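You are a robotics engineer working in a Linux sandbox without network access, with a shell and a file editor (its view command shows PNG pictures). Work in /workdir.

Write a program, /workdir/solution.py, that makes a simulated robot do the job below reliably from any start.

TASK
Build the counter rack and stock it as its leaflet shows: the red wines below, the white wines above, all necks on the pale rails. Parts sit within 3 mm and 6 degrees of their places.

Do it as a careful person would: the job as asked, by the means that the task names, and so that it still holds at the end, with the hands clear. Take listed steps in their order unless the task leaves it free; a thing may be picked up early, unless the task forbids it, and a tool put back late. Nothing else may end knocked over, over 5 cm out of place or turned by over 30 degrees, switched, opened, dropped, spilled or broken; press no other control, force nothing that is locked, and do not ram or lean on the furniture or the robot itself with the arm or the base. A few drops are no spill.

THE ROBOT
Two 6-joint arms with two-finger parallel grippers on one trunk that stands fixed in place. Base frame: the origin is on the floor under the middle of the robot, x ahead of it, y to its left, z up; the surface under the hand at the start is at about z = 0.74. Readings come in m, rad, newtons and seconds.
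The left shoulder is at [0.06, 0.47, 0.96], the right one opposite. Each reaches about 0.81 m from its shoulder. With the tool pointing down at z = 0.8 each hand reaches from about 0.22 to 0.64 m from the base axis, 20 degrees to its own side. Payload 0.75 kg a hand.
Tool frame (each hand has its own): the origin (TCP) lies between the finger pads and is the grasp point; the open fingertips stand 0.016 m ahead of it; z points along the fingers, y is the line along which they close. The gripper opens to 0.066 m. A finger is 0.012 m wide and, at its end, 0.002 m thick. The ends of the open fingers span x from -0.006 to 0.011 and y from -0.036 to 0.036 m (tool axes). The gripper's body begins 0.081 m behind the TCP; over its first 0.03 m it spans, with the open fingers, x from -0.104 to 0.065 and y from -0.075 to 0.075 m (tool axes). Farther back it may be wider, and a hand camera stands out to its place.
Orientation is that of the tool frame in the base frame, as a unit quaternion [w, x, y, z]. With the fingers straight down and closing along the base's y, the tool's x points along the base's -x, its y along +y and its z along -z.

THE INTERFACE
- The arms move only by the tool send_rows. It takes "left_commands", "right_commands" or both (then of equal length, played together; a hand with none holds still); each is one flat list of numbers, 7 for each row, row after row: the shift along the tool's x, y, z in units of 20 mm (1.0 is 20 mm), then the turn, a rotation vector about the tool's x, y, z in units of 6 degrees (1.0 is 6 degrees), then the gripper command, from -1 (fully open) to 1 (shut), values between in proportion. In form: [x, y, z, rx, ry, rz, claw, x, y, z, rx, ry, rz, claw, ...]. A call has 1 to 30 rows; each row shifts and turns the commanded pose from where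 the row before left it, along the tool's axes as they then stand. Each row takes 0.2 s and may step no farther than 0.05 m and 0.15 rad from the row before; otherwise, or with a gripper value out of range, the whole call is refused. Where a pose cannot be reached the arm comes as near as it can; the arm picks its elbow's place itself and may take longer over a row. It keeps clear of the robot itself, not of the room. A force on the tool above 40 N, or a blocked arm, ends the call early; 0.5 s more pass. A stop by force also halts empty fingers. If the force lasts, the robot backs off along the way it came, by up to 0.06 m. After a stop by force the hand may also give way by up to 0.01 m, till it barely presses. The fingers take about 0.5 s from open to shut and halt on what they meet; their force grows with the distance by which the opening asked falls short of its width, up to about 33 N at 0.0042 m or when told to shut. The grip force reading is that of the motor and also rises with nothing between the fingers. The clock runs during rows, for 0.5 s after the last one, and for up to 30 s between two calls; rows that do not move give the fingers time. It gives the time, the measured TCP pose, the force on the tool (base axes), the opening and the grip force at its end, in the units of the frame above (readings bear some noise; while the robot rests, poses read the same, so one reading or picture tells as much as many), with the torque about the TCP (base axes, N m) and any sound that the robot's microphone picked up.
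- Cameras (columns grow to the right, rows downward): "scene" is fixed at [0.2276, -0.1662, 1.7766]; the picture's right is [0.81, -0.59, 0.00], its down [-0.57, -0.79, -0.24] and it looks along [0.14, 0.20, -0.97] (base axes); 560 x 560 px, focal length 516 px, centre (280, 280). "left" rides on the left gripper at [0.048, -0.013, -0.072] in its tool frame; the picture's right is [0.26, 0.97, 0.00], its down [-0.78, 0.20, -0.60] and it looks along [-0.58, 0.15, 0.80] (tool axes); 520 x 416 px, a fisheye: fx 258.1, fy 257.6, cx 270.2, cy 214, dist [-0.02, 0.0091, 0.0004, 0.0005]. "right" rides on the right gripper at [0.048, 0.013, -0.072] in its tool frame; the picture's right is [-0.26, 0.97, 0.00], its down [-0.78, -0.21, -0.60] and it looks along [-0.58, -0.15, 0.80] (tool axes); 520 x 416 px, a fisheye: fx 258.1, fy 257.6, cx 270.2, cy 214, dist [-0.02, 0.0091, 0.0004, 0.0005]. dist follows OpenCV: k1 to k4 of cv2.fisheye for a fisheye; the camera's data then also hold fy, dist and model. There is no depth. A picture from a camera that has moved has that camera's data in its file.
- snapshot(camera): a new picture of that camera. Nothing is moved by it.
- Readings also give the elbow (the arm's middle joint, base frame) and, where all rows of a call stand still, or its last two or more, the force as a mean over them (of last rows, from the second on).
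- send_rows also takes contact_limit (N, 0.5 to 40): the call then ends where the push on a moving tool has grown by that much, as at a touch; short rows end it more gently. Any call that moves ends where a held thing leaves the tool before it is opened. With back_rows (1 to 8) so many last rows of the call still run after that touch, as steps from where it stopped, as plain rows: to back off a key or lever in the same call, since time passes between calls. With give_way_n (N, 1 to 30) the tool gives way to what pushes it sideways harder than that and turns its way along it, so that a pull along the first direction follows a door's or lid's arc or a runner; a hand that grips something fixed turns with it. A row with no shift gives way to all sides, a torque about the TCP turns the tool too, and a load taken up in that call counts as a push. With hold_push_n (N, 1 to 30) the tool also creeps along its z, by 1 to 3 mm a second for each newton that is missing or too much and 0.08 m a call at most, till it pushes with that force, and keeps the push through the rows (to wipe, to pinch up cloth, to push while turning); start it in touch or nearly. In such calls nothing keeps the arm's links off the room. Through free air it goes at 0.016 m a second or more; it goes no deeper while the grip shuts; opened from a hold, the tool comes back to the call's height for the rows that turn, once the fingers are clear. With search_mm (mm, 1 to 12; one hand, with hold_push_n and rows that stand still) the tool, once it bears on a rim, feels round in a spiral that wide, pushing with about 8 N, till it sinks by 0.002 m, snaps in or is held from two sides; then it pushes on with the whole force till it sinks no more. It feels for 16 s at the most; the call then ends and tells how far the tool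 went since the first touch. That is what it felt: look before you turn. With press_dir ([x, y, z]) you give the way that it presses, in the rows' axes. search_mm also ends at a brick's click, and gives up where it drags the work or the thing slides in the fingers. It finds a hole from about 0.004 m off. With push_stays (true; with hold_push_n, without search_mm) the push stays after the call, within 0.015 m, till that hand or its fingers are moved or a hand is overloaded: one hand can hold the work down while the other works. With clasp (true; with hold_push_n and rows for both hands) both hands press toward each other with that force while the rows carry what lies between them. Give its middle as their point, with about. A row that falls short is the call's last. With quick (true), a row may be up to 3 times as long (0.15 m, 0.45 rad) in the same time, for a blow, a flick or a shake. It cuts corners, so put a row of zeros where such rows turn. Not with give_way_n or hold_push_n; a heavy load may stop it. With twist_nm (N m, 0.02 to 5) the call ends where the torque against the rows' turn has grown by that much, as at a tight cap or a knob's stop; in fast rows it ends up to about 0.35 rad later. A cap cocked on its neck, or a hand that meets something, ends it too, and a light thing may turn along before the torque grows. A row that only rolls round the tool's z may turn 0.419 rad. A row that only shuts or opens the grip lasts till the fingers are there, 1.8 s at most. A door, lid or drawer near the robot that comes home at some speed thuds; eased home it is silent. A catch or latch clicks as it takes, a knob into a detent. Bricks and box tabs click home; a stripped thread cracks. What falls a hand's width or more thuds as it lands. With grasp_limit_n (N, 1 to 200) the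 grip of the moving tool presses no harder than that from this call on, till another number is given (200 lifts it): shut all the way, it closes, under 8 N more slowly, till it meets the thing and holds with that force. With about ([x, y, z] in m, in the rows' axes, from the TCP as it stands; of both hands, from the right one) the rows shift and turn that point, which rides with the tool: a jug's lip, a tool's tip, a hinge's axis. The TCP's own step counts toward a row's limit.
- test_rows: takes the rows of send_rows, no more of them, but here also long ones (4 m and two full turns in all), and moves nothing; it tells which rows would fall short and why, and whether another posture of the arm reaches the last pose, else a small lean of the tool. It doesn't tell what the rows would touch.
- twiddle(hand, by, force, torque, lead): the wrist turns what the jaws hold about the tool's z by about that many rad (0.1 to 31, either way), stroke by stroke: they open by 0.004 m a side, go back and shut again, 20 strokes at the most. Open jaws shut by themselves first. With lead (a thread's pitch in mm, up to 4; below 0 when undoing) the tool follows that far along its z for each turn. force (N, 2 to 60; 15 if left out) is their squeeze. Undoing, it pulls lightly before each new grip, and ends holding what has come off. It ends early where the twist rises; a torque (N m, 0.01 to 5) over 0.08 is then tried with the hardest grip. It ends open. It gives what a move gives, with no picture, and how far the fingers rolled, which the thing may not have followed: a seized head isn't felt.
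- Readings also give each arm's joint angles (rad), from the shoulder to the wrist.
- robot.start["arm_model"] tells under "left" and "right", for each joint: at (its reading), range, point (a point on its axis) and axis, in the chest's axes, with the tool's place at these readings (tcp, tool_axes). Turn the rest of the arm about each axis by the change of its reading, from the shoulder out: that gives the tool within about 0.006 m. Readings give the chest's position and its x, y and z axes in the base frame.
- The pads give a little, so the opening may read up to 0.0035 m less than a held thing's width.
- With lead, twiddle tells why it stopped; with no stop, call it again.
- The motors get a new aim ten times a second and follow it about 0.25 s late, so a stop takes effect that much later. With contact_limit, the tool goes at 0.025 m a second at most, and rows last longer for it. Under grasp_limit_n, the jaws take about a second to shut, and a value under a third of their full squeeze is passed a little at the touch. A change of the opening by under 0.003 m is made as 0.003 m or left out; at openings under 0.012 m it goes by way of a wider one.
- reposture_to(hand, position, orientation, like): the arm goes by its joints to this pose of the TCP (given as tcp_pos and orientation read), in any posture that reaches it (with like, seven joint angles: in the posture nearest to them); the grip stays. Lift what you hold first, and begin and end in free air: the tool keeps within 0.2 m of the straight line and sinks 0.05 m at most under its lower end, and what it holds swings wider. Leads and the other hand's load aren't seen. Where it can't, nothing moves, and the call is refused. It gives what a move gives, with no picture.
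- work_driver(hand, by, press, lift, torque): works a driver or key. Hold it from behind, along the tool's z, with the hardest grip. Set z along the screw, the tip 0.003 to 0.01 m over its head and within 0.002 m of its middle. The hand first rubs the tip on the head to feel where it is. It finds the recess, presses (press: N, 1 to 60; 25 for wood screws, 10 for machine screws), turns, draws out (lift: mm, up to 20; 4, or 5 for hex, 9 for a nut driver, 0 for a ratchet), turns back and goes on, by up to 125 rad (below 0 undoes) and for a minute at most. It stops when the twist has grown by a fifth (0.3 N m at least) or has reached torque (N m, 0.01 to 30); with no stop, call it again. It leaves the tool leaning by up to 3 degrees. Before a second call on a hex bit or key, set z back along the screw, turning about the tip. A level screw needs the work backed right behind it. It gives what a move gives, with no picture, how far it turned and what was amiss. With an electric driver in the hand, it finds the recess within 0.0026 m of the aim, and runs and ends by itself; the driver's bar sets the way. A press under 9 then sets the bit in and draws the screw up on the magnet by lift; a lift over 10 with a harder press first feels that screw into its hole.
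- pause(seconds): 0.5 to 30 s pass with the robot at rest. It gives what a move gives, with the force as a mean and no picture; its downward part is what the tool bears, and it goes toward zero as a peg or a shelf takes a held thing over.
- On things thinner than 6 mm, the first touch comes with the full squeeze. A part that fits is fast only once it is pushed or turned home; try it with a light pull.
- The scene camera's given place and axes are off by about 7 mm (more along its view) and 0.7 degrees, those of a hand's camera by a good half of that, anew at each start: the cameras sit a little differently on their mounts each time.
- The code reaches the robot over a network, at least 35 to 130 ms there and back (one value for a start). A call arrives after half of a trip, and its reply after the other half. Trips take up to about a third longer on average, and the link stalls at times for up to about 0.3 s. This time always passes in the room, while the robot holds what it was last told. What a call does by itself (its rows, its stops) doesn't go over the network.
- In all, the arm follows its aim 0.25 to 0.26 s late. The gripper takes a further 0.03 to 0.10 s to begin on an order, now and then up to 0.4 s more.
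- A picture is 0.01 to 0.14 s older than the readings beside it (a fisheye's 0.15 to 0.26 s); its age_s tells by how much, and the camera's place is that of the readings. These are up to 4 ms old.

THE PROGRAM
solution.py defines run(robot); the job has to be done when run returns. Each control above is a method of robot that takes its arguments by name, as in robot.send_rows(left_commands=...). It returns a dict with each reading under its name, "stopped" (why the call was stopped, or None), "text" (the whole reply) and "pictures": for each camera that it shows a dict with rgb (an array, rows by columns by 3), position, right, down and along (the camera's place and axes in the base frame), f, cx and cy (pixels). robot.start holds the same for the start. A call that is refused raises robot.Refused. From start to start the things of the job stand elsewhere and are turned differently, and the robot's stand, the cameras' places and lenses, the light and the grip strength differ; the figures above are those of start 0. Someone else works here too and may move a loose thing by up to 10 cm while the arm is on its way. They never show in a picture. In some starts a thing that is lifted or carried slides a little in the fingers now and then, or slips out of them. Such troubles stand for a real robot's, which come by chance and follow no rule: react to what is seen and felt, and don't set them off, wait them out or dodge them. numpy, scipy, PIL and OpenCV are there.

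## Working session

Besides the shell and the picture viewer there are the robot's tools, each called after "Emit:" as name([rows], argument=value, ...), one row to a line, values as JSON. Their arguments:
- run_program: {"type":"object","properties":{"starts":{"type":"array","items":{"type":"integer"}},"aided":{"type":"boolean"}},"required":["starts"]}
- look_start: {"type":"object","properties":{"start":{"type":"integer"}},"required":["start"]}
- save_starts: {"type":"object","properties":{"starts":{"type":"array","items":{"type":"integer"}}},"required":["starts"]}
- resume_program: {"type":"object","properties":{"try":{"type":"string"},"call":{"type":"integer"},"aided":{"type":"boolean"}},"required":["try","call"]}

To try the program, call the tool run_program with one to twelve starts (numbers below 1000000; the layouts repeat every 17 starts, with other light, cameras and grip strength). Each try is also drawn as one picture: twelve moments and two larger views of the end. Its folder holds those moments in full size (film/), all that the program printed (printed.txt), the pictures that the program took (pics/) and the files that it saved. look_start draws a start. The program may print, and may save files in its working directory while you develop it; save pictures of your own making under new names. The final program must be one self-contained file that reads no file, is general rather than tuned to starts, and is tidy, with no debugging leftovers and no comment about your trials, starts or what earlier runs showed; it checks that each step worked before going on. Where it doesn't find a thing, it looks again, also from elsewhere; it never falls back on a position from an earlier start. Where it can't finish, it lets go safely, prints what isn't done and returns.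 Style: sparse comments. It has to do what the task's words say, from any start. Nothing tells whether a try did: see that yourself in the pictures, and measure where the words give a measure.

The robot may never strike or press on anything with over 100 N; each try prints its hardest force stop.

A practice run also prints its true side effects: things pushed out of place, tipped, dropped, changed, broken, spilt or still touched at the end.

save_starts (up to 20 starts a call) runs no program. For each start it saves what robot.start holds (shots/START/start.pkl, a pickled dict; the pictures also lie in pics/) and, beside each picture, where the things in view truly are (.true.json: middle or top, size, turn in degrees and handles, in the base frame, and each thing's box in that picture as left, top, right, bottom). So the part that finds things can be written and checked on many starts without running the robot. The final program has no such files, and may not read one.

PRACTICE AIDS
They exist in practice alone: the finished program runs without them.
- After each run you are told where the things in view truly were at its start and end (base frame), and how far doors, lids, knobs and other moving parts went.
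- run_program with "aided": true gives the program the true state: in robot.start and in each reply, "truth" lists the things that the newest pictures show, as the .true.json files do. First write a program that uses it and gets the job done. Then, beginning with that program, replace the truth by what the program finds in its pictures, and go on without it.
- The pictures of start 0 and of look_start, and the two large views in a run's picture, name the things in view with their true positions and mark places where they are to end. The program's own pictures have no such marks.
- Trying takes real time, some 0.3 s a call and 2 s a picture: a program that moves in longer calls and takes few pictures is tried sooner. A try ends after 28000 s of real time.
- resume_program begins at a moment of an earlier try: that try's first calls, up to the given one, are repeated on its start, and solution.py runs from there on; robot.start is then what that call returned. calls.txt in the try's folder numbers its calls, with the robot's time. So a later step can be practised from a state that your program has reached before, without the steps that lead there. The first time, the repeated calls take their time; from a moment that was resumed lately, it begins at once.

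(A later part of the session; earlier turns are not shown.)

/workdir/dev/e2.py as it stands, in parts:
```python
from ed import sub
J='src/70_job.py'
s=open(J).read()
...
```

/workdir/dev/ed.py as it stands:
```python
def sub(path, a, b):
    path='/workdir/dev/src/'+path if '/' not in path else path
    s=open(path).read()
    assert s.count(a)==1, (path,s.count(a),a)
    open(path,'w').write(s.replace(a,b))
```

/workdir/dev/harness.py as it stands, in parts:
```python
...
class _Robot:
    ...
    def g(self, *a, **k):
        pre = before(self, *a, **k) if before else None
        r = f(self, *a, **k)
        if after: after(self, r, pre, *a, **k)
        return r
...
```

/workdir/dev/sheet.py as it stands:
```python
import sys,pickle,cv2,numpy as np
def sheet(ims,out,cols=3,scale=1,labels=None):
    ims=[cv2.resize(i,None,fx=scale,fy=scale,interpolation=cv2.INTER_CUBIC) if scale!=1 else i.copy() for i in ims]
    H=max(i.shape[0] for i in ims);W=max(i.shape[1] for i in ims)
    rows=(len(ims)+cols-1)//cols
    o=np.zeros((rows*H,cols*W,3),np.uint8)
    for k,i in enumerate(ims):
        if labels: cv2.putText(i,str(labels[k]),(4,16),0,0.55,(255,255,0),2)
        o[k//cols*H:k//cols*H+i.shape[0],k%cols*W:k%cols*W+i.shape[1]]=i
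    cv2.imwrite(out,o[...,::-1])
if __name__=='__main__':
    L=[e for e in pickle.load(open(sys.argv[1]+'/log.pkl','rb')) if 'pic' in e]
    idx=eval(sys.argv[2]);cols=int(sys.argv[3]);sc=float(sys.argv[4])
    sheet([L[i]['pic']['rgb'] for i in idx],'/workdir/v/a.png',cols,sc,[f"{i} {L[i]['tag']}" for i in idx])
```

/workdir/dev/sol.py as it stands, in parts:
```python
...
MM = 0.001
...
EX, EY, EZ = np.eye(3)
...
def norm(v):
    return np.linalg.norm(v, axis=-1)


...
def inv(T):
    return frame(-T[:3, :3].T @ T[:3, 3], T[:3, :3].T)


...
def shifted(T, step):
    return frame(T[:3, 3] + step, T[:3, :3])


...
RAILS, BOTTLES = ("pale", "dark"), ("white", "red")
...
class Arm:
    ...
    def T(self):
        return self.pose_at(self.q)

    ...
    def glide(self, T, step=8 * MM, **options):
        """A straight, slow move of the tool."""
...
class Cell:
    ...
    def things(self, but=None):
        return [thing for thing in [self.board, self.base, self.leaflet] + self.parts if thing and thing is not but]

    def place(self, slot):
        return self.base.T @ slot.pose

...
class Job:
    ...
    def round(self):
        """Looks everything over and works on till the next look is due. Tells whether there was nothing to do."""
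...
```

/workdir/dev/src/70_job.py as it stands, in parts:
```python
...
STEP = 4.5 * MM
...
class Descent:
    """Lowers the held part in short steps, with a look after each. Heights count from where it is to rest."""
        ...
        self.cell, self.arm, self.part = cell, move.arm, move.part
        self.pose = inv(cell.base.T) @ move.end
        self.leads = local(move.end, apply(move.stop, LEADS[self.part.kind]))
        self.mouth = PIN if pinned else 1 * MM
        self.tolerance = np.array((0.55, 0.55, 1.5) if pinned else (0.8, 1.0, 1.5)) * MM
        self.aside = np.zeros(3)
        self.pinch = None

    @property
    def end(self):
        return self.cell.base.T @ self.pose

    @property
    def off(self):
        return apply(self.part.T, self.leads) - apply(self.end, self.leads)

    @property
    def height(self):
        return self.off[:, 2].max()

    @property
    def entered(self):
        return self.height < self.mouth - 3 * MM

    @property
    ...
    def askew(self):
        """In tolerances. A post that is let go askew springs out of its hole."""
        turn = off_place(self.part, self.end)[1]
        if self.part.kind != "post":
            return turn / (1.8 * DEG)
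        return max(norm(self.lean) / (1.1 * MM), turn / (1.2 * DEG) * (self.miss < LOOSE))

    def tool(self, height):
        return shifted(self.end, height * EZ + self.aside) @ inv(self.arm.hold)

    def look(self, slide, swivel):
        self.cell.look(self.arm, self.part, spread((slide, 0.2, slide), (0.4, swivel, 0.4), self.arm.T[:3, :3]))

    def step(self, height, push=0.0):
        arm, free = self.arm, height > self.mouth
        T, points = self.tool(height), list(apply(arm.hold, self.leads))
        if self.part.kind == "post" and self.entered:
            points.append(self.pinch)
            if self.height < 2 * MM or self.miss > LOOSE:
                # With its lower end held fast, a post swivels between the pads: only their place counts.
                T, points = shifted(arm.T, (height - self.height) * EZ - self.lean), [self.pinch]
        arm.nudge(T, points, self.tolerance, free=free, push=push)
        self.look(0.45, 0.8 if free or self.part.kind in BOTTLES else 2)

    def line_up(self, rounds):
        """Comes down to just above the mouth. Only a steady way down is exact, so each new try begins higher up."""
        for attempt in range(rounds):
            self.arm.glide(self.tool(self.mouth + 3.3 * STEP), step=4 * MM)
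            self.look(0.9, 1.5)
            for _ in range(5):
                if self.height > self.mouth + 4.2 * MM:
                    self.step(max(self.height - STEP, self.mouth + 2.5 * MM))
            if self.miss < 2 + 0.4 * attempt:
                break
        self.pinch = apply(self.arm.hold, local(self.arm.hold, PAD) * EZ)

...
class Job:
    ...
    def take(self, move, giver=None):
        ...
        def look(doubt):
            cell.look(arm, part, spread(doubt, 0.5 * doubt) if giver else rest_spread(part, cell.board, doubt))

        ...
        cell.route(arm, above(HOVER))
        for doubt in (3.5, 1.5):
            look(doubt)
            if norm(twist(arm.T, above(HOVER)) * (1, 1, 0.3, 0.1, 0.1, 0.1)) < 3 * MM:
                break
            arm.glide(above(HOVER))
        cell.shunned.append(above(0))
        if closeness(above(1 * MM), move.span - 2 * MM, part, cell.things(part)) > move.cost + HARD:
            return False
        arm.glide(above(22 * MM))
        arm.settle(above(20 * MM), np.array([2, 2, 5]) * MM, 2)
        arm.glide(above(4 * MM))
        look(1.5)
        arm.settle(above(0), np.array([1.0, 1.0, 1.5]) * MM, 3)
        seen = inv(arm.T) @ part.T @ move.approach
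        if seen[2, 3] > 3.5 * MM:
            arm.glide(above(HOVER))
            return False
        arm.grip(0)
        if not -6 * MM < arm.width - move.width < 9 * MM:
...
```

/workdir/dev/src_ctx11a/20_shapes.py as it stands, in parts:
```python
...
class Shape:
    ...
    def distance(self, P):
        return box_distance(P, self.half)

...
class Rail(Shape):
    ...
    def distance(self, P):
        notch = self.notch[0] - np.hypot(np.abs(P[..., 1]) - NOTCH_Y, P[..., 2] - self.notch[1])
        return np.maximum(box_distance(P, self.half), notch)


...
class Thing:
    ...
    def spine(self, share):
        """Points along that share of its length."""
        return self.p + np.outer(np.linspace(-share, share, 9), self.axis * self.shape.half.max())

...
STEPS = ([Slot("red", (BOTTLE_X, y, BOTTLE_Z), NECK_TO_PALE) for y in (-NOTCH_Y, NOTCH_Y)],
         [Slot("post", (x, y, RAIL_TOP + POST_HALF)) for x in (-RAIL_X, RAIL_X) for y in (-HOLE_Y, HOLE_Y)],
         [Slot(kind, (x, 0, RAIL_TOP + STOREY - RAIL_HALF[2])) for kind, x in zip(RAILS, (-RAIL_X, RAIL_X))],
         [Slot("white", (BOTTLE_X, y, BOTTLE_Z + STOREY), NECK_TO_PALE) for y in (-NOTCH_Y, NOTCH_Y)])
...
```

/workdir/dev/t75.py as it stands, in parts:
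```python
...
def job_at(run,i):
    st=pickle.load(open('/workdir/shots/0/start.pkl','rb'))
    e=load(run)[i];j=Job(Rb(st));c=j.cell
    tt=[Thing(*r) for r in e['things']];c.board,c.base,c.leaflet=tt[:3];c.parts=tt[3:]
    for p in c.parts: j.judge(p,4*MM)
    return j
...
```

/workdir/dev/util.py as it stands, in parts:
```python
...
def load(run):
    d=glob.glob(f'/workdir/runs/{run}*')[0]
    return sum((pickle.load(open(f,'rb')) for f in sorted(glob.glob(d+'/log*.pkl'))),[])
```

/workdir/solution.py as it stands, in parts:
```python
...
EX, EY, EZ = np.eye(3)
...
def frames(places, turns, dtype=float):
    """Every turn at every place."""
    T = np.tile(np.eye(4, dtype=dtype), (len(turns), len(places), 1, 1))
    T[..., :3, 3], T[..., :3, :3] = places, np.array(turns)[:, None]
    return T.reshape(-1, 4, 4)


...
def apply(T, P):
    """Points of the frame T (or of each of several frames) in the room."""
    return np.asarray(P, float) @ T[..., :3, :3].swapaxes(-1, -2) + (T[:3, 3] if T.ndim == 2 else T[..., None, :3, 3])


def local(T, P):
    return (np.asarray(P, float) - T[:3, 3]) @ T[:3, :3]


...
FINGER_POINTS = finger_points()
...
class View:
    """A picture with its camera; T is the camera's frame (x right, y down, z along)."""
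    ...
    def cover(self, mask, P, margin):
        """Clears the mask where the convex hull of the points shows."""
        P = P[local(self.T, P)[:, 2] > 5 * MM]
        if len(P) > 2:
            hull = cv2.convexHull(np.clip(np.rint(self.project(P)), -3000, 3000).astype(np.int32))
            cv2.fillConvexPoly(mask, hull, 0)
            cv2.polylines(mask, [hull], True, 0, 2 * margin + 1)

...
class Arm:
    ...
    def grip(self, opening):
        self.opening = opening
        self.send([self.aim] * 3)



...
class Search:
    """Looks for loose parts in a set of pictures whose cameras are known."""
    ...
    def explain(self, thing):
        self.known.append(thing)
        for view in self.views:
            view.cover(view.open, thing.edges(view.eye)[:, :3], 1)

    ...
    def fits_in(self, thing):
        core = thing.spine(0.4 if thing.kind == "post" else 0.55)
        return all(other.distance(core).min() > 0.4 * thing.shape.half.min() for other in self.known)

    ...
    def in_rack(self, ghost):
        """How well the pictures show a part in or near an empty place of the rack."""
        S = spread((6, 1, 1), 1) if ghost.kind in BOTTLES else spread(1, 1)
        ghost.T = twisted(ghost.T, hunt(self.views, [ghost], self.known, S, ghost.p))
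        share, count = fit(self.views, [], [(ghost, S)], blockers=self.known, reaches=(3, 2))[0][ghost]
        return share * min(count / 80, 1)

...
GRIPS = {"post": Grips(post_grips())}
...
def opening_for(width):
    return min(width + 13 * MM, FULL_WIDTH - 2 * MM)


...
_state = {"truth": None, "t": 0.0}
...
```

```bash
cd /workdir; cat > dev/t77.py <<'E'
import sys,glob,re,numpy as np
rows=[]
for f in sorted(sum((glob.glob(f'/workdir/runs/{p}*/trace.txt') for p in sys.argv[1:]),[])):
    cur=None
    for l in open(f):
        if 'TAKE' in l: kind=l.split()[2];g=re.search(r'grip \[(.*?)\]',l).group(1).split();w=None
        if 'grip 0.0' in l: w=l.split()[-1]
        if 'PUT slot' in l and kind in('pale','dark'): cur=dict(run=f.split('/')[-2],kind=kind,y=abs(int(g[1])),w=w,sunk=[],tilt=0)
        if not cur: continue
        if 'SUNK' in l: cur['sunk'].append(round(float(l.split()[-1])))
        if 'OFF' in l:
            o=list(map(float,re.search(r'OFF \[(.*?)\]',l).group(1).split()))
            if min(o[2],o[5])<12: cur['tilt']=max(cur['tilt'],abs(o[2]-o[5]))
        if 'JUDGE' in l or 'TROUBLE' in l:
            cur['end']='ok' if l.strip().endswith(' seated') else l.strip()[6:50];rows.append(cur);cur=None
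for lo,hi in((0,20),(20,200)):
    R=[r for r in rows if lo<=r['y']<hi];print(lo,len(R),np.bincount([len(r['sunk']) for r in R]))
for r in rows:
    if len(r['sunk'])>2 or r['tilt']>6 or r['end']!='ok': print(r['run'],r['kind'],r['y'],r['w'],r['sunk'],round(r['tilt']),r['end'])
E
python dev/t77.py 028 029 03 04; grep -v "JUDGE\|in rack" runs/039_start305/trace.txt | awk '$1>478 && $1<591' | grep -B7 "SUNK" | grep "OFF\|SUNK\|look" | sed -e 's/look.*slid/slid/' | cut -c1-100 | head -50
```

```text
0 52 [ 3 39  8  1  0  0  0  0  0  1]
20 33 [ 0 23  4  2  2  0  0  0  0  2]
028_start57 pale 1 21.4 [13, 1] 9 ok
028_start58 dark 95 21.5 [12, 11, 0] 4 JUDGE dark [-4.7 0.4 0.5] 3.4 deg NOT SEATED
028_start69 dark 81 21.5 [14, 16, 12, 14, 16, 13, 14, 16, 0] 4 ok
030_start68 dark 1 21.2 [] 0 TROUBLE the dark part has slipped out
031_start202 pale 1 21.5 [14, 15, 15, 15, 16, 15, 15, 15, 15] 3 TROUBLE the pale part does not go in
031_start204 dark 1 20.9 [] 0 TROUBLE the left arm was stopped: the held t
032_start211 pale 4 21.1 [13, 0] 4 JUDGE pale [1.5 -5.6 -8.8] 2.5 deg NOT SEATE
032_start211 pale 4 21.1 [1] 4 JUDGE pale [0.0 -5.5 -12.7] 8.3 deg NOT SEAT
032_start211 pale 5 21.4 [] 0 TROUBLE the rack is not as it was
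032_start214 dark 73 21.2 [14, 13, 1] 6 ok
037_start229 dark 1 21.2 [14, 14, 1] 2 ok
037_start231 dark 73 21.3 [16, 14, 14, 1] 6 ok
039_start305 dark 80 21.2 [15, 16, 16, 12, 16, 14, 10, 13, 14] 2 TROUBLE the dark part does not go in
043_start210 dark 98 20.0 [13, 15, 11, 20] 168 TROUBLE no straight way for the left arm
 493.0   OFF [0.4 0.3 17.0 0.1 0.3 14.6] miss 0.9 turn 0.8 aside [0.0 0.0]
 494.2 slid[0.0 -0.0 -0.1][-0.0 0.1 -0.0] err[-1.1 -0.2 0.9] tilt 1
 494.2   OFF [0.8 -0.3 15.3 0.3 -0.3 12.4] miss 1.5 turn 1.0 aside [0.0 0.0]
 494.2   SUNK 15.3
 506.4   OFF [-0.9 -0.8 14.4 -0.7 -0.9 17.0] miss 1.0 turn 0.8 aside [-0.5 -0.5]
 507.6 slid[-0.0 0.1 0.1][-0.0 -0.0 0.0] err[-1.1 -0.6 2.1] tilt 1
 507.6   OFF [0.2 -1.4 14.1 0.3 -1.4 16.1] miss 2.2 turn 0.6 aside [-0.5 -0.5]
 507.6   SUNK 16.1
 513.2   OFF [0.3 0.0 15.6 0.2 0.0 13.4] miss 1.5 turn 0.7 aside [1.0 0.0]
 514.4 slid[0.0 0.0 -0.0][0.1 0.1 0.1] err[-1.2 0.3 -0.1] tilt 1
 514.4   OFF [1.5 -0.8 16.5 1.6 -0.9 13.3] miss 2.0 turn 1.0 aside [1.0 0.0]
 514.4   SUNK 16.5
 536.8 slid[-0.0 0.0 0.1][-0.0 -0.0 0.0] err[-1.4 0.4 -0.1] tilt 1
 536.8   OFF [-0.1 0.6 13.6 0.2 0.6 14.2] miss 2.7 turn 0.2 aside [-1.0 1.5]
 538.1 slid[0.0 -0.1 -0.1][-0.0 0.1 -0.1] err[-0.9 -0.4 0.1] tilt 1
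 538.1   OFF [-0.6 0.8 11.8 -0.2 0.8 12.3] miss 1.9 turn 0.2 aside [-1.0 1.5]
 538.1   SUNK 12.3
 550.3   OFF [-0.3 -1.7 15.4 -0.1 -1.7 14.8] miss 1.6 turn 0.2 aside [0.5 -2.0]
 551.5 slid[0.1 -0.0 -0.2][-0.1 0.2 -0.1] err[-0.8 0.6 -0.3] tilt 1
 551.5   OFF [0.7 -2.5 15.9 0.8 -2.5 13.5] miss 1.1 turn 0.8 aside [0.5 -2.0]
 551.5   SUNK 15.9
 559.4 slid[0.0 0.0 -0.1][0.0 0.1 0.0] err[-0.6 -0.1 0.5] tilt 1
 559.4   OFF [1.7 1.1 12.9 1.8 1.1 14.1] miss 1.6 turn 0.4 aside [1.0 1.5]
 560.6 slid[-0.1 0.0 0.2][-0.1 -0.2 -0.0] err[-1.6 0.1 0.7] tilt 1
 560.6   OFF [3.2 -0.8 13.6 2.6 -0.8 13.8] miss 5.7 turn 0.2 aside [1.0 1.5]
 560.6   SUNK 13.8
 569.9 slid[-0.0 0.1 0.0][-0.2 0.0 -0.0] err[-0.9 -0.1 0.4] tilt 1
 569.9   OFF [0.1 -0.2 11.6 -0.6 -0.2 9.3] miss 3.9 turn 0.8 aside [-2.0 0.0]
 571.1 slid[-0.0 0.0 0.0][-0.0 -0.0 0.0] err[-0.7 -0.4 0.9] tilt 1
 571.1   OFF [0.2 -0.5 10.1 -0.2 -0.5 7.7] miss 4.2 turn 0.8 aside [-2.0 0.0]
 571.1   SUNK 10.1
 579.7 slid[0.1 -0.1 -0.1][0.1 0.1 0.0] err[-0.9 -0.1 0.1] tilt 1
 579.7   OFF [-1.3 0.1 13.5 -1.3 0.0 14.7] miss 1.3 turn 0.4 aside [-2.0 0.0]
 580.9 slid[-0.0 -0.0 0.1][0.1 -0.1 0.0] err[-0.1 -0.4 -0.2] tilt 1
 580.9   OFF [-1.6 -1.3 13.0 -1.4 -1.3 12.7] miss 2.6 turn 0.2 aside [-2.0 0.0]
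 580.9   SUNK 13.0
 588.9 slid[0.1 0.0 -0.2][-0.2 0.1 -0.1] err[-1.2 -0.5 0.6] tilt 1
 588.9   OFF [-2.7 -0.4 13.2 -2.9 -0.4 13.9] miss 1.7 turn 0.2 aside [-2.0 -0.5]
 590.1 slid[-0.0 -0.0 0.1][-0.1 -0.1 -0.1] err[-1.0 0.4 0.5] tilt 1
 590.1   OFF [-0.3 -1.4 13.0 -0.8 -1.4 14.0] miss 3.4 turn 0.4 aside [-2.0 -0.5]
 590.1   SUNK 14.0
```

```bash
cd /workdir/dev; cat show.py | head -30; sed -n 20,60p util.py
```

```text
from util import *
run=sys.argv[1];L=load(run)
idx=eval(sys.argv[2]);cols=int(sys.argv[3]);sc=float(sys.argv[4]);ims=[]
for i in idx:
    e=L[i];v=View(e['pic']);v.T=e['T']
    im=draw(v,[] if len(sys.argv)>5 else [Thing(k,T) for k,T in e['things']],[Thing('f',e['tool'],Fingers(e['width']))],gamma=0.7)
    ims.append(cv2.resize(im,None,fx=sc/2,fy=sc/2,interpolation=cv2.INTER_AREA))
sheet(ims,'/workdir/v/a.png',cols,1,idx)
        elif 'board' in n: out.append(Thing('board',frame(c-0.001*EZ,rz(yaw+np.pi/2))))
    return out
def rpose(r,h):
    w,x,y,z=r[h+'_orientation'];return frame(r[h+'_tcp_pos'],Rotation.from_quat([x,y,z,w]).as_matrix())
def draw(view,things,blockers=(),scale=2,gamma=0.8):
    im=cv2.resize((255*(view.rgb/255.)**gamma).astype(np.uint8),None,fx=scale,fy=scale,interpolation=cv2.INTER_CUBIC)
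    for t in things:
        P=t.edges(view.eye)[:,:3];P=P[view.visible(P,list(things)+list(blockers))]
        for u in (view.project(P)+0.5)*scale-0.5: cv2.circle(im,tuple(np.rint(u*16).astype(int)),12,(0,255,255) if t.kind!='post' else (255,0,255),-1,cv2.LINE_AA,4)
    return im
def pics(run): return [e for e in pickle.load(open(f'/workdir/runs/{run}/log.pkl','rb')) if 'pic' in e]
def darkmask(v):
    m=(v.smooth.max(-1)<62).astype(np.uint8)
    m=cv2.morphologyEx(m,cv2.MORPH_OPEN,np.ones((5,5)))
    n,lab=cv2.connectedComponents(m)
    m=np.isin(lab,[l for l in np.unique(lab[-6,40:-40]) if l]).astype(np.uint8)
    v.usable[cv2.dilate(m,np.ones((9,9)))>0]=0
def survey(s):
    import glob
    L=pickle.load(open(glob.glob(f'/workdir/runs/00[78]_start{s}/log.pkl')[0],'rb'))
    views=[];tr={}
    for e in L:
        v=View(e['pic']);v.T=e['T'];views.append(v)
        if 'tool' in e:
            for side in (1,-1): v.cover(v.usable,apply(e['tool'],(FINGER_POINTS+e['width']/2*EY)*(1,side,1)),3)
            v.usable[380:]=0
        for t in e['truth']['things'] if isinstance(e['truth'],dict) else e['truth']: tr[(t['name'],tuple(t['centre']))]=t
    fixed=[Thing(k,L[0][k]) for k in ('board','base','leaflet')]
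    if s==22: views=views[1:]
    tt=true_things(tr.values());tb=[t for t in tt if t.kind=='board'][0]
    M=fixed[0].T@inv(tb.T)
    for t in tt: t.T=M@t.T
    return views,fixed,[t for t in tt if t.kind not in('board','base')]
def load(run):
    d=glob.glob(f'/workdir/runs/{run}*')[0]
    return sum((pickle.load(open(f,'rb')) for f in sorted(glob.glob(d+'/log*.pkl'))),[])
```

```bash
cd /workdir/dev; python show.py 043_start210 "[9,10,11]" 3 0.9; cat > t78.py <<'E'
from util import *
L=load('043_start210')
for i in (9,10,11):
    e=L[i];T=[T for k,T in e['things'] if k=='dark'][0]
    print(i,(inv(T)@e['tool']).round(3),e['tool'][:3,3],T[:3,3])
E
python t78.py
```

```text
9 [[-0.272 -0.888  0.372 -0.005]
 [-0.808  0.002 -0.589  0.099]
 [ 0.522 -0.461 -0.718  0.008]
 [ 0.     0.     0.     1.   ]] [0.6162 0.1181 0.7714] [0.6283 0.0202 0.7598]
10 [[ 0.1   -0.99  -0.1   -0.001]
 [-0.842 -0.031 -0.538  0.102]
 [ 0.53   0.138 -0.837 -0.013]
 [ 0.     0.     0.     1.   ]] [0.6162 0.1212 0.808 ] [0.6176 0.0196 0.8216]
11 [[ 0.102 -0.99  -0.097 -0.001]
 [-0.833 -0.031 -0.553  0.101]
 [ 0.544  0.137 -0.828 -0.014]
 [ 0.     0.     0.     1.   ]] [0.4651 0.0917 0.8806] [ 0.4651 -0.0097  0.8926]
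```

View /workdir/v/a.png

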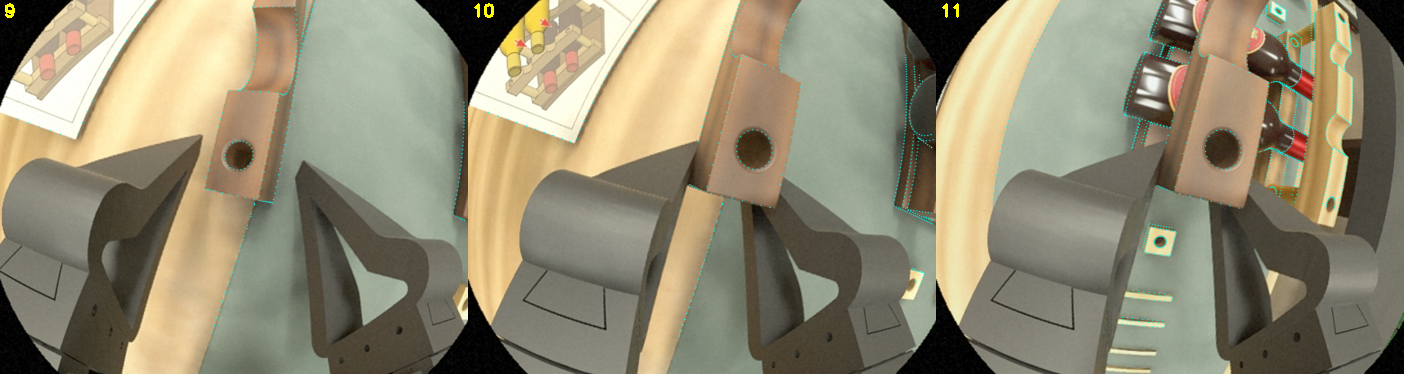

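```bash
cd /workdir/dev; cat > e3.py <<'E'
from ed import sub
sub('70_job.py','''    @property
    def miss(self):''','''    @property
    def hooked(self):
        """Whether a rail hangs on one pin alone."""
        lower = min(self.off, key=lambda off: off[2])
        on_pin = self.part.kind in RAILS and norm(lower[:2]) < 4 * MM and lower[2] < self.mouth - 4 * MM
        return on_pin and self.height > lower[2] + 9 * MM

    @property
    def miss(self):''')
sub('70_job.py','''        arm, free = self.arm, height > self.mouth
''','''        """With one end held fast, a part swivels between the pads, so then only its other end is steered."""
        arm, free = self.arm, height > self.mouth and not self.hooked
''')
sub('70_job.py','''                # With its lower end held fast, a post swivels between the pads: only their place counts.
                T, points = shifted(arm.T, (height - self.height) * EZ - self.lean), [self.pinch]
''','''                T, points = shifted(arm.T, (height - self.height) * EZ - self.lean), [self.pinch]
        elif self.hooked:
            upper = self.off[:, 2].argmax()
            T, points = shifted(arm.T, height * EZ + self.aside - self.off[upper]), [points[upper]]
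''')
sub('70_job.py','''            self.arm.glide(self.tool(self.mouth + 3.3 * STEP), step=4 * MM)
            self.look(0.9, 1.5)
''','''            if self.hooked:
                self.step(self.mouth + 2 * STEP)
            else:
                self.arm.glide(self.tool(self.mouth + 3.3 * STEP), step=4 * MM)
                self.look(0.9, 1.5)
''')
E
python e3.py; ./build.sh dev
```

```text
(no output)
```

Emit:
resume_program(try="039_start210", call=384, aided=true)

```text
start 210: the program ran to its end; ended at 708 s after 148 calls; force stops 0; side effects: none; picture: runs/044_start210/film.png
truly, at the start (base frame, m): brass rack post middle [0.537, 0.329, 0.785], turned -44.0 degrees; brass rack post middle [0.286, -0.002, 0.775], turned -156.0 degrees; brass rack post middle [0.37, -0.14, 0.785], turned 24.0 degrees; brass rack post middle [0.637, -0.166, 0.775], turned 108.0 degrees; pale neck rail middle [0.584, -0.125, 0.764], turned -90.0 degrees; dark body rail middle [0.64, 0.028, 0.76], turned 95.0 degrees; sealed red quarter bottle middle [0.415, 0.245, 0.775], turned 90.0 degrees; sealed red quarter bottle middle [0.415, 0.333, 0.775], turned 90.0 degrees; sealed white quarter bottle middle [0.415, -0.245, 0.775], turned 90.0 degrees; sealed white quarter bottle middle [0.415, -0.333, 0.775], turned 90.0 degrees; bottle rack base middle [0.419, 0.0, 0.77], turned -90.0 degrees; counter rack work board middle [0.459, 0.0, 0.751], turned -90.0 degrees
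truly, at the end (base frame, m): brass rack post middle [0.361, 0.089, 0.812], turned -87.0 degrees; brass rack post middle [0.476, 0.089, 0.812], turned -54.0 degrees; pale neck rail middle [0.362, 0.0, 0.849], turned -90.0 degrees; dark body rail middle [0.477, 0.0, 0.849], turned 90.0 degrees; sealed red quarter bottle middle [0.417, 0.036, 0.796], turned 90.0 degrees; sealed red quarter bottle middle [0.417, -0.036, 0.796], turned 90.0 degrees; sealed white quarter bottle middle [0.417, -0.036, 0.869], turned 90.0 degrees; sealed white quarter bottle middle [0.417, 0.036, 0.869], turned 90.0 degrees; chocolate carton middle [0.384, 0.745, 0.75], turned -90.0 degrees; sealed tea tin middle [0.504, 0.745, 0.751], turned -90.0 degrees
not done, still to be set: post, post
sim 708 s, real 345 s, looks 59, troubles 0
```

```bash
cd /workdir; grep -v "JUDGE\|follow" runs/044_start210/trace.txt | sed -n '9,/TAKE white/p' | grep "in rack\|grip\|SUNK\|SURVEY\|look 1[01] "| cut -c1-200; grep -n -A6 "class Rail" dev/src/20_shapes.py;  sed -n '/class Rail/,/^class [A-Z][a-z]*(/p' dev/src/20_shapes.py | grep -A6 "def distance"
```

```text
 515.0 in rack red 0.54
 515.0 in rack red 0.55
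 515.0 in rack pale 0.82
 515.0 in rack post 0.68
 515.0 in rack post 0.63
 515.0 in rack post 0.69
 515.0 in rack post 0.60
 515.0 SURVEY 8 re[406 -44 796] re[406 28 797] wh[404 -254 776] wh[404 -342 776] pa[350 -9 850] da[628 19 760] po[464 -97 813] po[464 80 813]
 515.0 TAKE dark left cost 11.3 [0.628 0.019 0.760] -> [0.465 -0.009 0.849] grip [0 94 11] tool z [0.11 -0.68 -0.73] x [-0.02 0.73 -0.68] 
 559.0 grip 0.0 -> 21.6
 565.4 look 10 c35 l 0.2s d[0.5 -0.4 1.3][0.0 -0.1 -0.0] board 0.42 base 0.63/125 held 0.76/118 slid[-1.3 -1.3 -0.1][-7.4 -0.3 8.9] err[0.7 -1.2 0.7] tilt 5
 570.1 look 11 c37 l 0.2s d[-1.1 0.3 -0.5][0.1 0.3 -0.0] board 0.63 base 0.60/121 held 0.79/116 slid[0.4 -0.1 -0.4][-0.1 0.1 0.0] err[0.2 -0.6 0.4] tilt 1
 585.2   SUNK 0.4
 587.6 grip 36.6 -> 36.5
 589.8 TAKE white right cost 3.7 [0.403 -0.342 0.776] -> [0.406 0.027 0.869] grip [-7 3 -20] tool z [0.20 0.40 -0.89] x [-0.98 0.07 -0.19] 
83:class Rail(Shape):
84-    """Long along y, notches up."""
85-
86-    def __init__(self, notch):
87-        self.half, self.notch = RAIL_HALF, notch
88-        (w, l, h), (r, zc) = RAIL_HALF, notch
89-        a = np.linspace(-1, 1, 13) * np.arccos((zc - h) / r)
    def distance(self, P):
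        notch = self.notch[0] - np.hypot(np.abs(P[..., 1]) - NOTCH_Y, P[..., 2] - self.notch[1])
        return np.maximum(box_distance(P, self.half), notch)


class Turned(Shape):
```

```bash
cd /workdir/dev; cat > t78.py <<'E'
from t75 import *
j=job_at('039_start210',-1);c=j.cell
for s in STEPS[1]:
    t=Thing('post',c.place(s));print([(o.kind,round(o.distance(t.spine(0.4)).min()*1e3,1)) for o in c.things()[1:] if o.distance(t.spine(0.4)).min()<0.03])
E
python t78.py; sed -n '/^class Thing/,/^NECK/p' src/20_shapes.py; sed -n 9,20p ../runs/044_start210/trace.txt | cut -c1-100;  grep "in rack\|SURVEY" ../runs/044_start210/trace.txt | tail -4
```

```text
[('base', np.float64(8.3)), ('pale', np.float64(8.3)), ('post', np.float64(-9.0))]
[('base', np.float64(8.3)), ('pale', np.float64(8.3)), ('post', np.float64(-9.0))]
[('base', np.float64(8.3)), ('red', np.float64(27.4)), ('post', np.float64(-9.0))]
[('base', np.float64(8.3)), ('red', np.float64(27.4)), ('post', np.float64(-9.0))]
class Thing:
    def __init__(self, kind, T, shape=None):
        self.kind, self.T = kind, T
        self.shape = shape or SHAPES[kind]
        self.seat = None

    @property
    def p(self):
        return self.T[:3, 3]

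    def distance(self, P):
        return self.shape.distance(local(self.T, P))

    @property
    def axis(self):
        return self.T[:3, self.shape.half.argmax()]

    def spine(self, share):
        """Points along that share of its length."""
        return self.p + np.outer(np.linspace(-share, share, 9), self.axis * self.shape.half.max())

    def edges(self, eye):
        rows = self.shape.edges(local(self.T, eye))
        return moved((rows.reshape(-1, 3, 3) @ self.T[:3, :3].T).reshape(-1, 9), self.p)

    def hides(self, P, eye, margin=0.0):
        """Which of the points it hides from the eye, if swollen by the margin."""
        A, half = local(self.T, P), self.shape.half + margin
        D = local(self.T, eye) - A
        length = norm(D)
        D = D / length[:, None] + 1e-9
        a, b = (-half - A) / D, (half - A) / D
        enter = np.maximum(np.minimum(a, b).max(1), 0)
        leave = np.minimum(np.maximum(a, b).min(1), length)
        hidden = leave > enter + 0.3 * MM
        if hidden.any():
            share = np.array([0.01, 0.04, 0.1, 0.18, 0.28, 0.39, 0.5, 0.61, 0.72, 0.83, 0.94])
            t = enter[hidden, None] + (leave - enter)[hidden, None] * share
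            probes = A[hidden, None] + t[..., None] * D[hidden, None]
            hidden[hidden] = self.shape.distance(probes).min(1) < margin - 0.15 * MM
        return hidden


# ---------------------------------------------------------------- the rack

PIN = PIN_END - POST_HALF
RAIL_TOP = 2 * (PLATE_HALF[2] + RAIL_HALF[2])
STOREY = 2 * (POST_HALF + RAIL_HALF[2])
BOTTLE_X, BOTTLE_Z = -1.7 * MM, 45.6 * MM
LYING = ry(np.pi / 2)
NECK_TO_PALE = rz(np.pi) @ LYING
 491.9 look 3 c13 l 0.1s d[-1.3 0.4 0.4][-0.6 -0.3 0.0] board 0.80 base 0.48/156
 497.1    follow 15 miss [-0.9 -1.4 0.7] [-1 -7 4 -0 1 2] F [7 6 5] w 66.0
 502.5    follow 22 miss [1.9 1.1 7.4] [-1 -1 -23 -1 16 -0] F [-10 -12 -4] w 66.0
 505.0    follow 7 miss [0.6 -1.5 2.5] [-4 -2 -5 4 8 -10] F [-12 -10 -2] w 66.0
 507.6    follow 8 miss [1.6 0.5 2.8] [-2 -4 -2 5 -7 -3] F [15 5 1] w 66.0
 509.9    follow 6 miss [-0.6 1.1 -0.2] [0 1 0 6 1 -2] F [11 4 1] w 66.0
 509.9 look 4 c16 r 0.2s d[-8.0 -10.4 1.2][-2.5 -1.1 0.7] board 0.58 base 0.41/481
 509.9 look 5 c18 r 0.5s d[-2.0 -0.2 -0.2][0.1 -0.5 0.1] board 0.77 base 0.34/320
 509.9 look 6 c20 r 0.1s d[-3.0 1.3 5.2][-0.2 -0.3 0.1] board 0.76 base 0.00/0
 509.9 look 7 c22 r 0.1s d[5.1 -0.9 -2.1][-0.3 0.2 0.3] board 0.56 base 0.64/111
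 515.0    follow 14 miss [-0.9 0.4 -2.6] [-5 3 6 5 -1 -9] F [7 -8 3] w 66.0
 515.0 in rack red 0.54
 515.0 in rack post 0.69
 515.0 in rack post 0.60
 515.0 SURVEY 8 re[406 -44 796] re[406 28 797] wh[404 -254 776] wh[404 -342 776] pa[350 -9 850] da[628 19 760] po[464 -97 813] po[464 80 813]
 707.7 SURVEY 8 re[406 -44 796] re[406 26 795] wh[404 -45 869] wh[404 28 869] pa[349 -9 849] da[464 -9 849] po[465 -98 813] po[464 81 812]
```

```bash
cd /workdir/dev; cat > t78.py <<'E'
from t75 import *
L=load('044_start210')
j=job_at('044_start210',7);c=j.cell
views=[]
for e in L[:8]:
    v=View(e['pic']);v.T=e['T']
    for side in (1,-1): v.cover(v.usable,apply(e['tool'],(FINGER_POINTS+e['width']/2*EY)*(1,side,1)),3)
    views.append(v)
S=Search(views,c.board,c.things()[1:])
for s in STEPS[0]+STEPS[2][:1]+STEPS[1]:
    t=Thing(s.kind,c.place(s));r=S.in_rack(t);print(s.kind,round(r,2),(local(c.place(s),t.p)*1e3).round(1),S.fits_in(t),[(o.kind,round(o.distance(t.spine(0.4)).min()*1e3,1)) for o in S.known if o.distance(t.spine(0.4)).min()<0.01]);S.explain(t)
E
python t78.py; grep -n -A3 "def fits_in" ../solution.py
```

```text
1221:    def fits_in(self, thing):
1222-        core = thing.spine(0.4 if thing.kind == "post" else 0.55)
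1223-        return all(other.distance(core).min() > 0.4 * thing.shape.half.min() for other in self.known)
1224-Traceback (most recent call last):
  File "/workdir/dev/t78.py", line 3, in <module>
    j=job_at('044_start210',7);c=j.cell
  File "/workdir/dev/t75.py", line 5, in job_at
    tt=[Thing(*r) for r in e['things']];c.board,c.base,c.leaflet=tt[:3];c.parts=tt[3:]
                                        ^^^^^^^^^^^^^^^^^^^^^^^^
ValueError: not enough values to unpack (expected 3, got 2)
```

```bash
cd /workdir/dev; sed -i "s/job_at('044_start210',7);c=j.cell/job_at('044_start210',8);c=j.cell;c.parts=[]/" t78.py; python t78.py
```

```text
red 0.5 [-0.7 -0.3 -0.2] True []
red 0.52 [-0.9 -0.4 -0.4] True []
pale 0.8 [ 0.4 -0.   0.3] True []
post 0.13 [-0.8 -0.6 -0.3] True [('base', np.float64(8.0)), ('pale', np.float64(9.7))]
post 0.22 [-0.2  0.4  0.1] True [('base', np.float64(8.4)), ('pale', np.float64(7.7))]
post 0.67 [-0.   0.5  0.5] True [('base', np.float64(8.8))]
post 0.61 [-0.5 -0.2  0.7] True [('base', np.float64(9.0))]
```

```bash
cd /workdir/dev; cat > e3.py <<'E'
from ed import sub
sub('70_job.py','''            return False
        arm.grip(0)
''','''            return False
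        for opening in [*np.arange(move.span, move.width, -3.5 * MM), 0]:
            arm.grip(opening)
''')
E
python e3.py; ./build.sh dev; cat >> ../solution.py <<'E'
_ask = Descent.askew.fget
def _askew(self):
    if self.part.kind in RAILS and not _state.get("forced"):
        _state["forced"] = 1; return 9
    return _ask(self)
Descent.askew = property(_askew)
_G = GRIPS["dark"]
_G.costs = _G.costs + 3 * (_G.frames[:, 2, 0] < 0)
E
```

```text
(no output)
```

Emit:
resume_program(try="039_start210", call=384, aided=true)

```text
start 210: the program ran to its end; ended at 784 s after 234 calls; force stops 0; side effects: none; picture: runs/045_start210/film.png
truly, at the start (base frame, m): brass rack post middle [0.537, 0.329, 0.785], turned -44.0 degrees; brass rack post middle [0.286, -0.002, 0.775], turned -156.0 degrees; brass rack post middle [0.37, -0.14, 0.785], turned 24.0 degrees; brass rack post middle [0.637, -0.166, 0.775], turned 108.0 degrees; pale neck rail middle [0.584, -0.125, 0.764], turned -90.0 degrees; dark body rail middle [0.64, 0.028, 0.76], turned 95.0 degrees; sealed red quarter bottle middle [0.415, 0.245, 0.775], turned 90.0 degrees; sealed red quarter bottle middle [0.415, 0.333, 0.775], turned 90.0 degrees; sealed white quarter bottle middle [0.415, -0.245, 0.775], turned 90.0 degrees; sealed white quarter bottle middle [0.415, -0.333, 0.775], turned 90.0 degrees; bottle rack base middle [0.419, 0.0, 0.77], turned -90.0 degrees; counter rack work board middle [0.459, 0.0, 0.751], turned -90.0 degrees
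truly, at the end (base frame, m): brass rack post middle [0.361, 0.089, 0.812], turned -87.0 degrees; brass rack post middle [0.476, 0.089, 0.812], turned -52.0 degrees; pale neck rail middle [0.361, 0.0, 0.849], turned -90.0 degrees; dark body rail middle [0.476, 0.0, 0.849], turned 90.0 degrees; sealed red quarter bottle middle [0.417, 0.036, 0.796], turned 90.0 degrees; sealed red quarter bottle middle [0.417, -0.036, 0.796], turned 90.0 degrees; sealed white quarter bottle middle [0.417, -0.036, 0.869], turned 90.0 degrees; sealed white quarter bottle middle [0.416, 0.036, 0.869], turned 90.0 degrees; chocolate carton middle [0.384, 0.745, 0.75], turned -90.0 degrees; sealed tea tin middle [0.504, 0.745, 0.751], turned -90.0 degrees
not done, still to be set: post, post
sim 784 s, real 512 s, looks 101, troubles 0
```

```bash
cd /workdir; grep -v "JUDGE\|follow" runs/045_start210/trace.txt | sed -n '/TAKE dark/,/TAKE white/p' | grep "grip\|SUNK\|look 1[01] "| cut -c1-200;  sed -n '/SUNK/,/TAKE white/p' runs/045_start210/trace.txt | sed '/TAKE white/q' | grep "OFF\|SUNK" | cut -c1-62 | head -50
```

```text
 515.0 TAKE dark left cost 11.9 [0.628 0.019 0.760] -> [0.465 -0.009 0.849] grip [0 98 7] tool z [0.20 -0.55 -0.81] x [-0.04 -0.83 0.56] 
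 559.5 grip 32.3 -> 31.9
 560.6 grip 28.8 -> 28.8
 561.8 grip 25.3 -> 25.3
 563.0 grip 0.0 -> 21.3
 567.0 look 10 c38 l 0.5s d[-1.1 -0.1 1.6][0.3 -0.5 -0.1] board 0.59 base 0.59/172 held 0.67/158 slid[6.7 1.5 7.9][8.9 0.2 8.1] err[-0.5 2.0 2.8] tilt 10
 570.9 look 11 c40 l 0.4s d[-1.1 0.5 -0.3][-0.1 0.2 -0.3] board 0.76 base 0.54/209 held 0.68/154 slid[-0.1 -0.1 0.7][0.2 -0.2 0.1] err[-1.3 1.8 0.5] tilt 2
 577.4   SUNK 17.9
 584.7   SUNK 16.2
 592.5   SUNK 16.4
 609.4   SUNK 15.7
 623.4   SUNK 2.1
 633.6   SUNK 13.0
 643.0   SUNK 14.0
 659.7   SUNK 0.1
 662.4 grip 36.3 -> 36.3
 664.6 TAKE white right cost 3.7 [0.404 -0.342 0.776] -> [0.405 0.027 0.869] grip [-7 3 -21] tool z [0.10 0.41 -0.91] x [-0.99 0.03 -0.10] 
 577.4   SUNK 17.9
 579.1   OFF [3.2 0.3 29.0 2.4 0.3 28.7] miss 4.9 turn 0.2 asi
 580.5   OFF [2.2 0.8 25.6 1.5 0.8 25.3] miss 3.1 turn 0.2 asi
 581.8   OFF [-0.7 -0.1 20.5 0.1 -0.1 20.1] miss 2.3 turn 0.3 
 583.3   OFF [1.0 0.9 15.5 0.7 0.9 16.0] miss 1.2 turn 0.3 asi
 584.7   OFF [2.1 -0.5 16.2 1.6 -0.5 15.9] miss 3.5 turn 0.2 a
 584.7   SUNK 16.2
 586.8   OFF [-1.9 -0.5 27.2 -0.9 -0.5 27.1] miss 1.6 turn 0.3
 588.2   OFF [-1.3 0.8 21.1 -1.3 0.8 22.6] miss 2.5 turn 0.5 a
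 589.6   OFF [-2.0 0.1 15.9 -1.6 0.1 17.4] miss 2.2 turn 0.5 a
 591.1   OFF [-2.0 -0.3 14.9 -1.6 -0.3 15.9] miss 1.8 turn 0.4
 592.5   OFF [2.4 -1.6 16.4 1.1 -1.6 16.3] miss 6.5 turn 0.4 a
 592.5   SUNK 16.4
 594.3   OFF [0.6 -0.7 26.9 0.4 -0.7 27.1] miss 1.2 turn 0.1 a
 595.7   OFF [-0.2 -0.9 22.1 0.2 -0.9 22.8] miss 2.2 turn 0.3 
 597.2   OFF [1.4 -0.4 16.6 0.6 -0.4 17.8] miss 1.2 turn 0.4 a
 598.7   OFF [-0.6 -0.4 14.0 0.6 -0.4 15.3] miss 3.1 turn 0.6 
 600.7   OFF [1.2 -0.4 27.4 1.0 -0.4 28.2] miss 1.1 turn 0.2 a
 602.1   OFF [0.2 -1.2 23.2 0.8 -1.2 24.5] miss 1.5 turn 0.4 a
 603.6   OFF [0.2 -1.2 19.4 0.4 -1.2 20.4] miss 1.4 turn 0.4 a
 605.0   OFF [1.0 -1.2 15.5 0.5 -1.3 17.4] miss 1.1 turn 0.6 a
 606.5   OFF [1.4 -1.1 15.2 0.7 -1.1 17.4] miss 0.7 turn 0.8 a
 608.0   OFF [1.8 -1.1 15.1 1.0 -1.2 17.4] miss 1.5 turn 0.8 a
 609.4   OFF [1.8 -1.1 13.9 1.8 -1.1 15.7] miss 1.6 turn 0.6 a
 609.4   SUNK 15.7
 611.6   OFF [-0.6 0.1 27.7 -0.6 0.1 27.4] miss 2.5 turn 0.1 a
 613.1   OFF [0.8 1.8 24.2 0.1 1.8 24.0] miss 2.4 turn 0.2 asi
 614.5   OFF [-0.2 1.8 17.9 -0.9 1.8 17.3] miss 0.9 turn 0.3 a
 616.0   OFF [-1.2 2.0 13.4 -1.4 2.0 13.0] miss 1.8 turn 0.2 a
 617.5   OFF [0.3 0.9 12.0 0.1 0.9 10.1] miss 1.7 turn 0.6 asi
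 619.0   OFF [-1.1 1.1 5.6 -1.4 1.1 4.4] miss 1.7 turn 0.4 asi
 620.4   OFF [-1.4 1.3 1.4 -1.4 1.3 0.4] miss 1.7 turn 0.3 asi
 621.9   OFF [-0.2 0.7 1.9 -0.4 0.7 0.3] miss 1.6 turn 0.5 asi
 623.4   OFF [0.3 0.5 2.1 0.0 0.5 0.4] miss 2.3 turn 0.6 aside
 623.4   SUNK 2.1
 626.1   OFF [-2.0 1.2 26.7 -1.3 1.2 26.7] miss 2.8 turn 0.2 a
 627.6   OFF [0.0 1.2 22.8 -0.4 1.2 23.6] miss 1.1 turn 0.3 as
 629.1   OFF [-1.3 1.7 17.3 -1.3 1.6 19.1] miss 1.5 turn 0.6 a
 630.6   OFF [-0.9 0.8 14.8 -0.6 0.7 16.7] miss 1.5 turn 0.6 a
 632.0   OFF [0.1 1.3 10.2 0.3 1.3 13.3] miss 1.5 turn 1.0 asi
 633.6   OFF [1.1 1.5 10.1 0.9 1.5 13.0] miss 2.9 turn 0.9 asi
 633.6   SUNK 13.0
 635.7   OFF [-1.5 1.1 27.3 -1.2 1.1 27.8] miss 1.2 turn 0.2 a
 637.2   OFF [0.0 1.8 22.6 -0.7 1.8 22.4] miss 1.9 turn 0.2 as
 638.6   OFF [-1.8 0.8 19.2 -1.5 0.8 17.7] miss 2.0 turn 0.5 a
 640.1   OFF [-1.2 1.9 15.3 -1.4 1.9 15.0] miss 0.9 turn 0.1 a
 641.5   OFF [0.2 1.9 12.8 -0.6 1.9 12.8] miss 2.3 turn 0.3 as
 643.0   OFF [0.5 0.5 14.0 -0.3 0.5 12.8] miss 3.3 turn 0.5 as
 643.0   SUNK 14.0
 645.0   OFF [-0.5 1.7 27.4 -0.3 1.7 27.7] miss 0.7 turn 0.1 a
```

```bash
cd /workdir/dev; cat > e3.py <<'E'
from ed import sub
sub('70_job.py','''        for opening in [*np.arange(move.span, move.width, -3.5 * MM), 0]:
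            arm.grip(opening)
''','''        if move.span > move.width + 4 * MM:
            arm.grip(opening_for(move.width))
        arm.grip(0)
''')
E
python e3.py; ./build.sh dev; tail -3 ../solution.py | cut -c1-80
```

```text
    print("sim %.0f s, real %.0f s, looks %d, troubles %d" % (_state["t"], _time
    open("trace.txt", "w").write("\n".join(_OUT) + "\n")
    [_pickle.dump(_LOG[i:i + 50], open("log%02d.pkl" % (i // 50), "wb")) for i i
```

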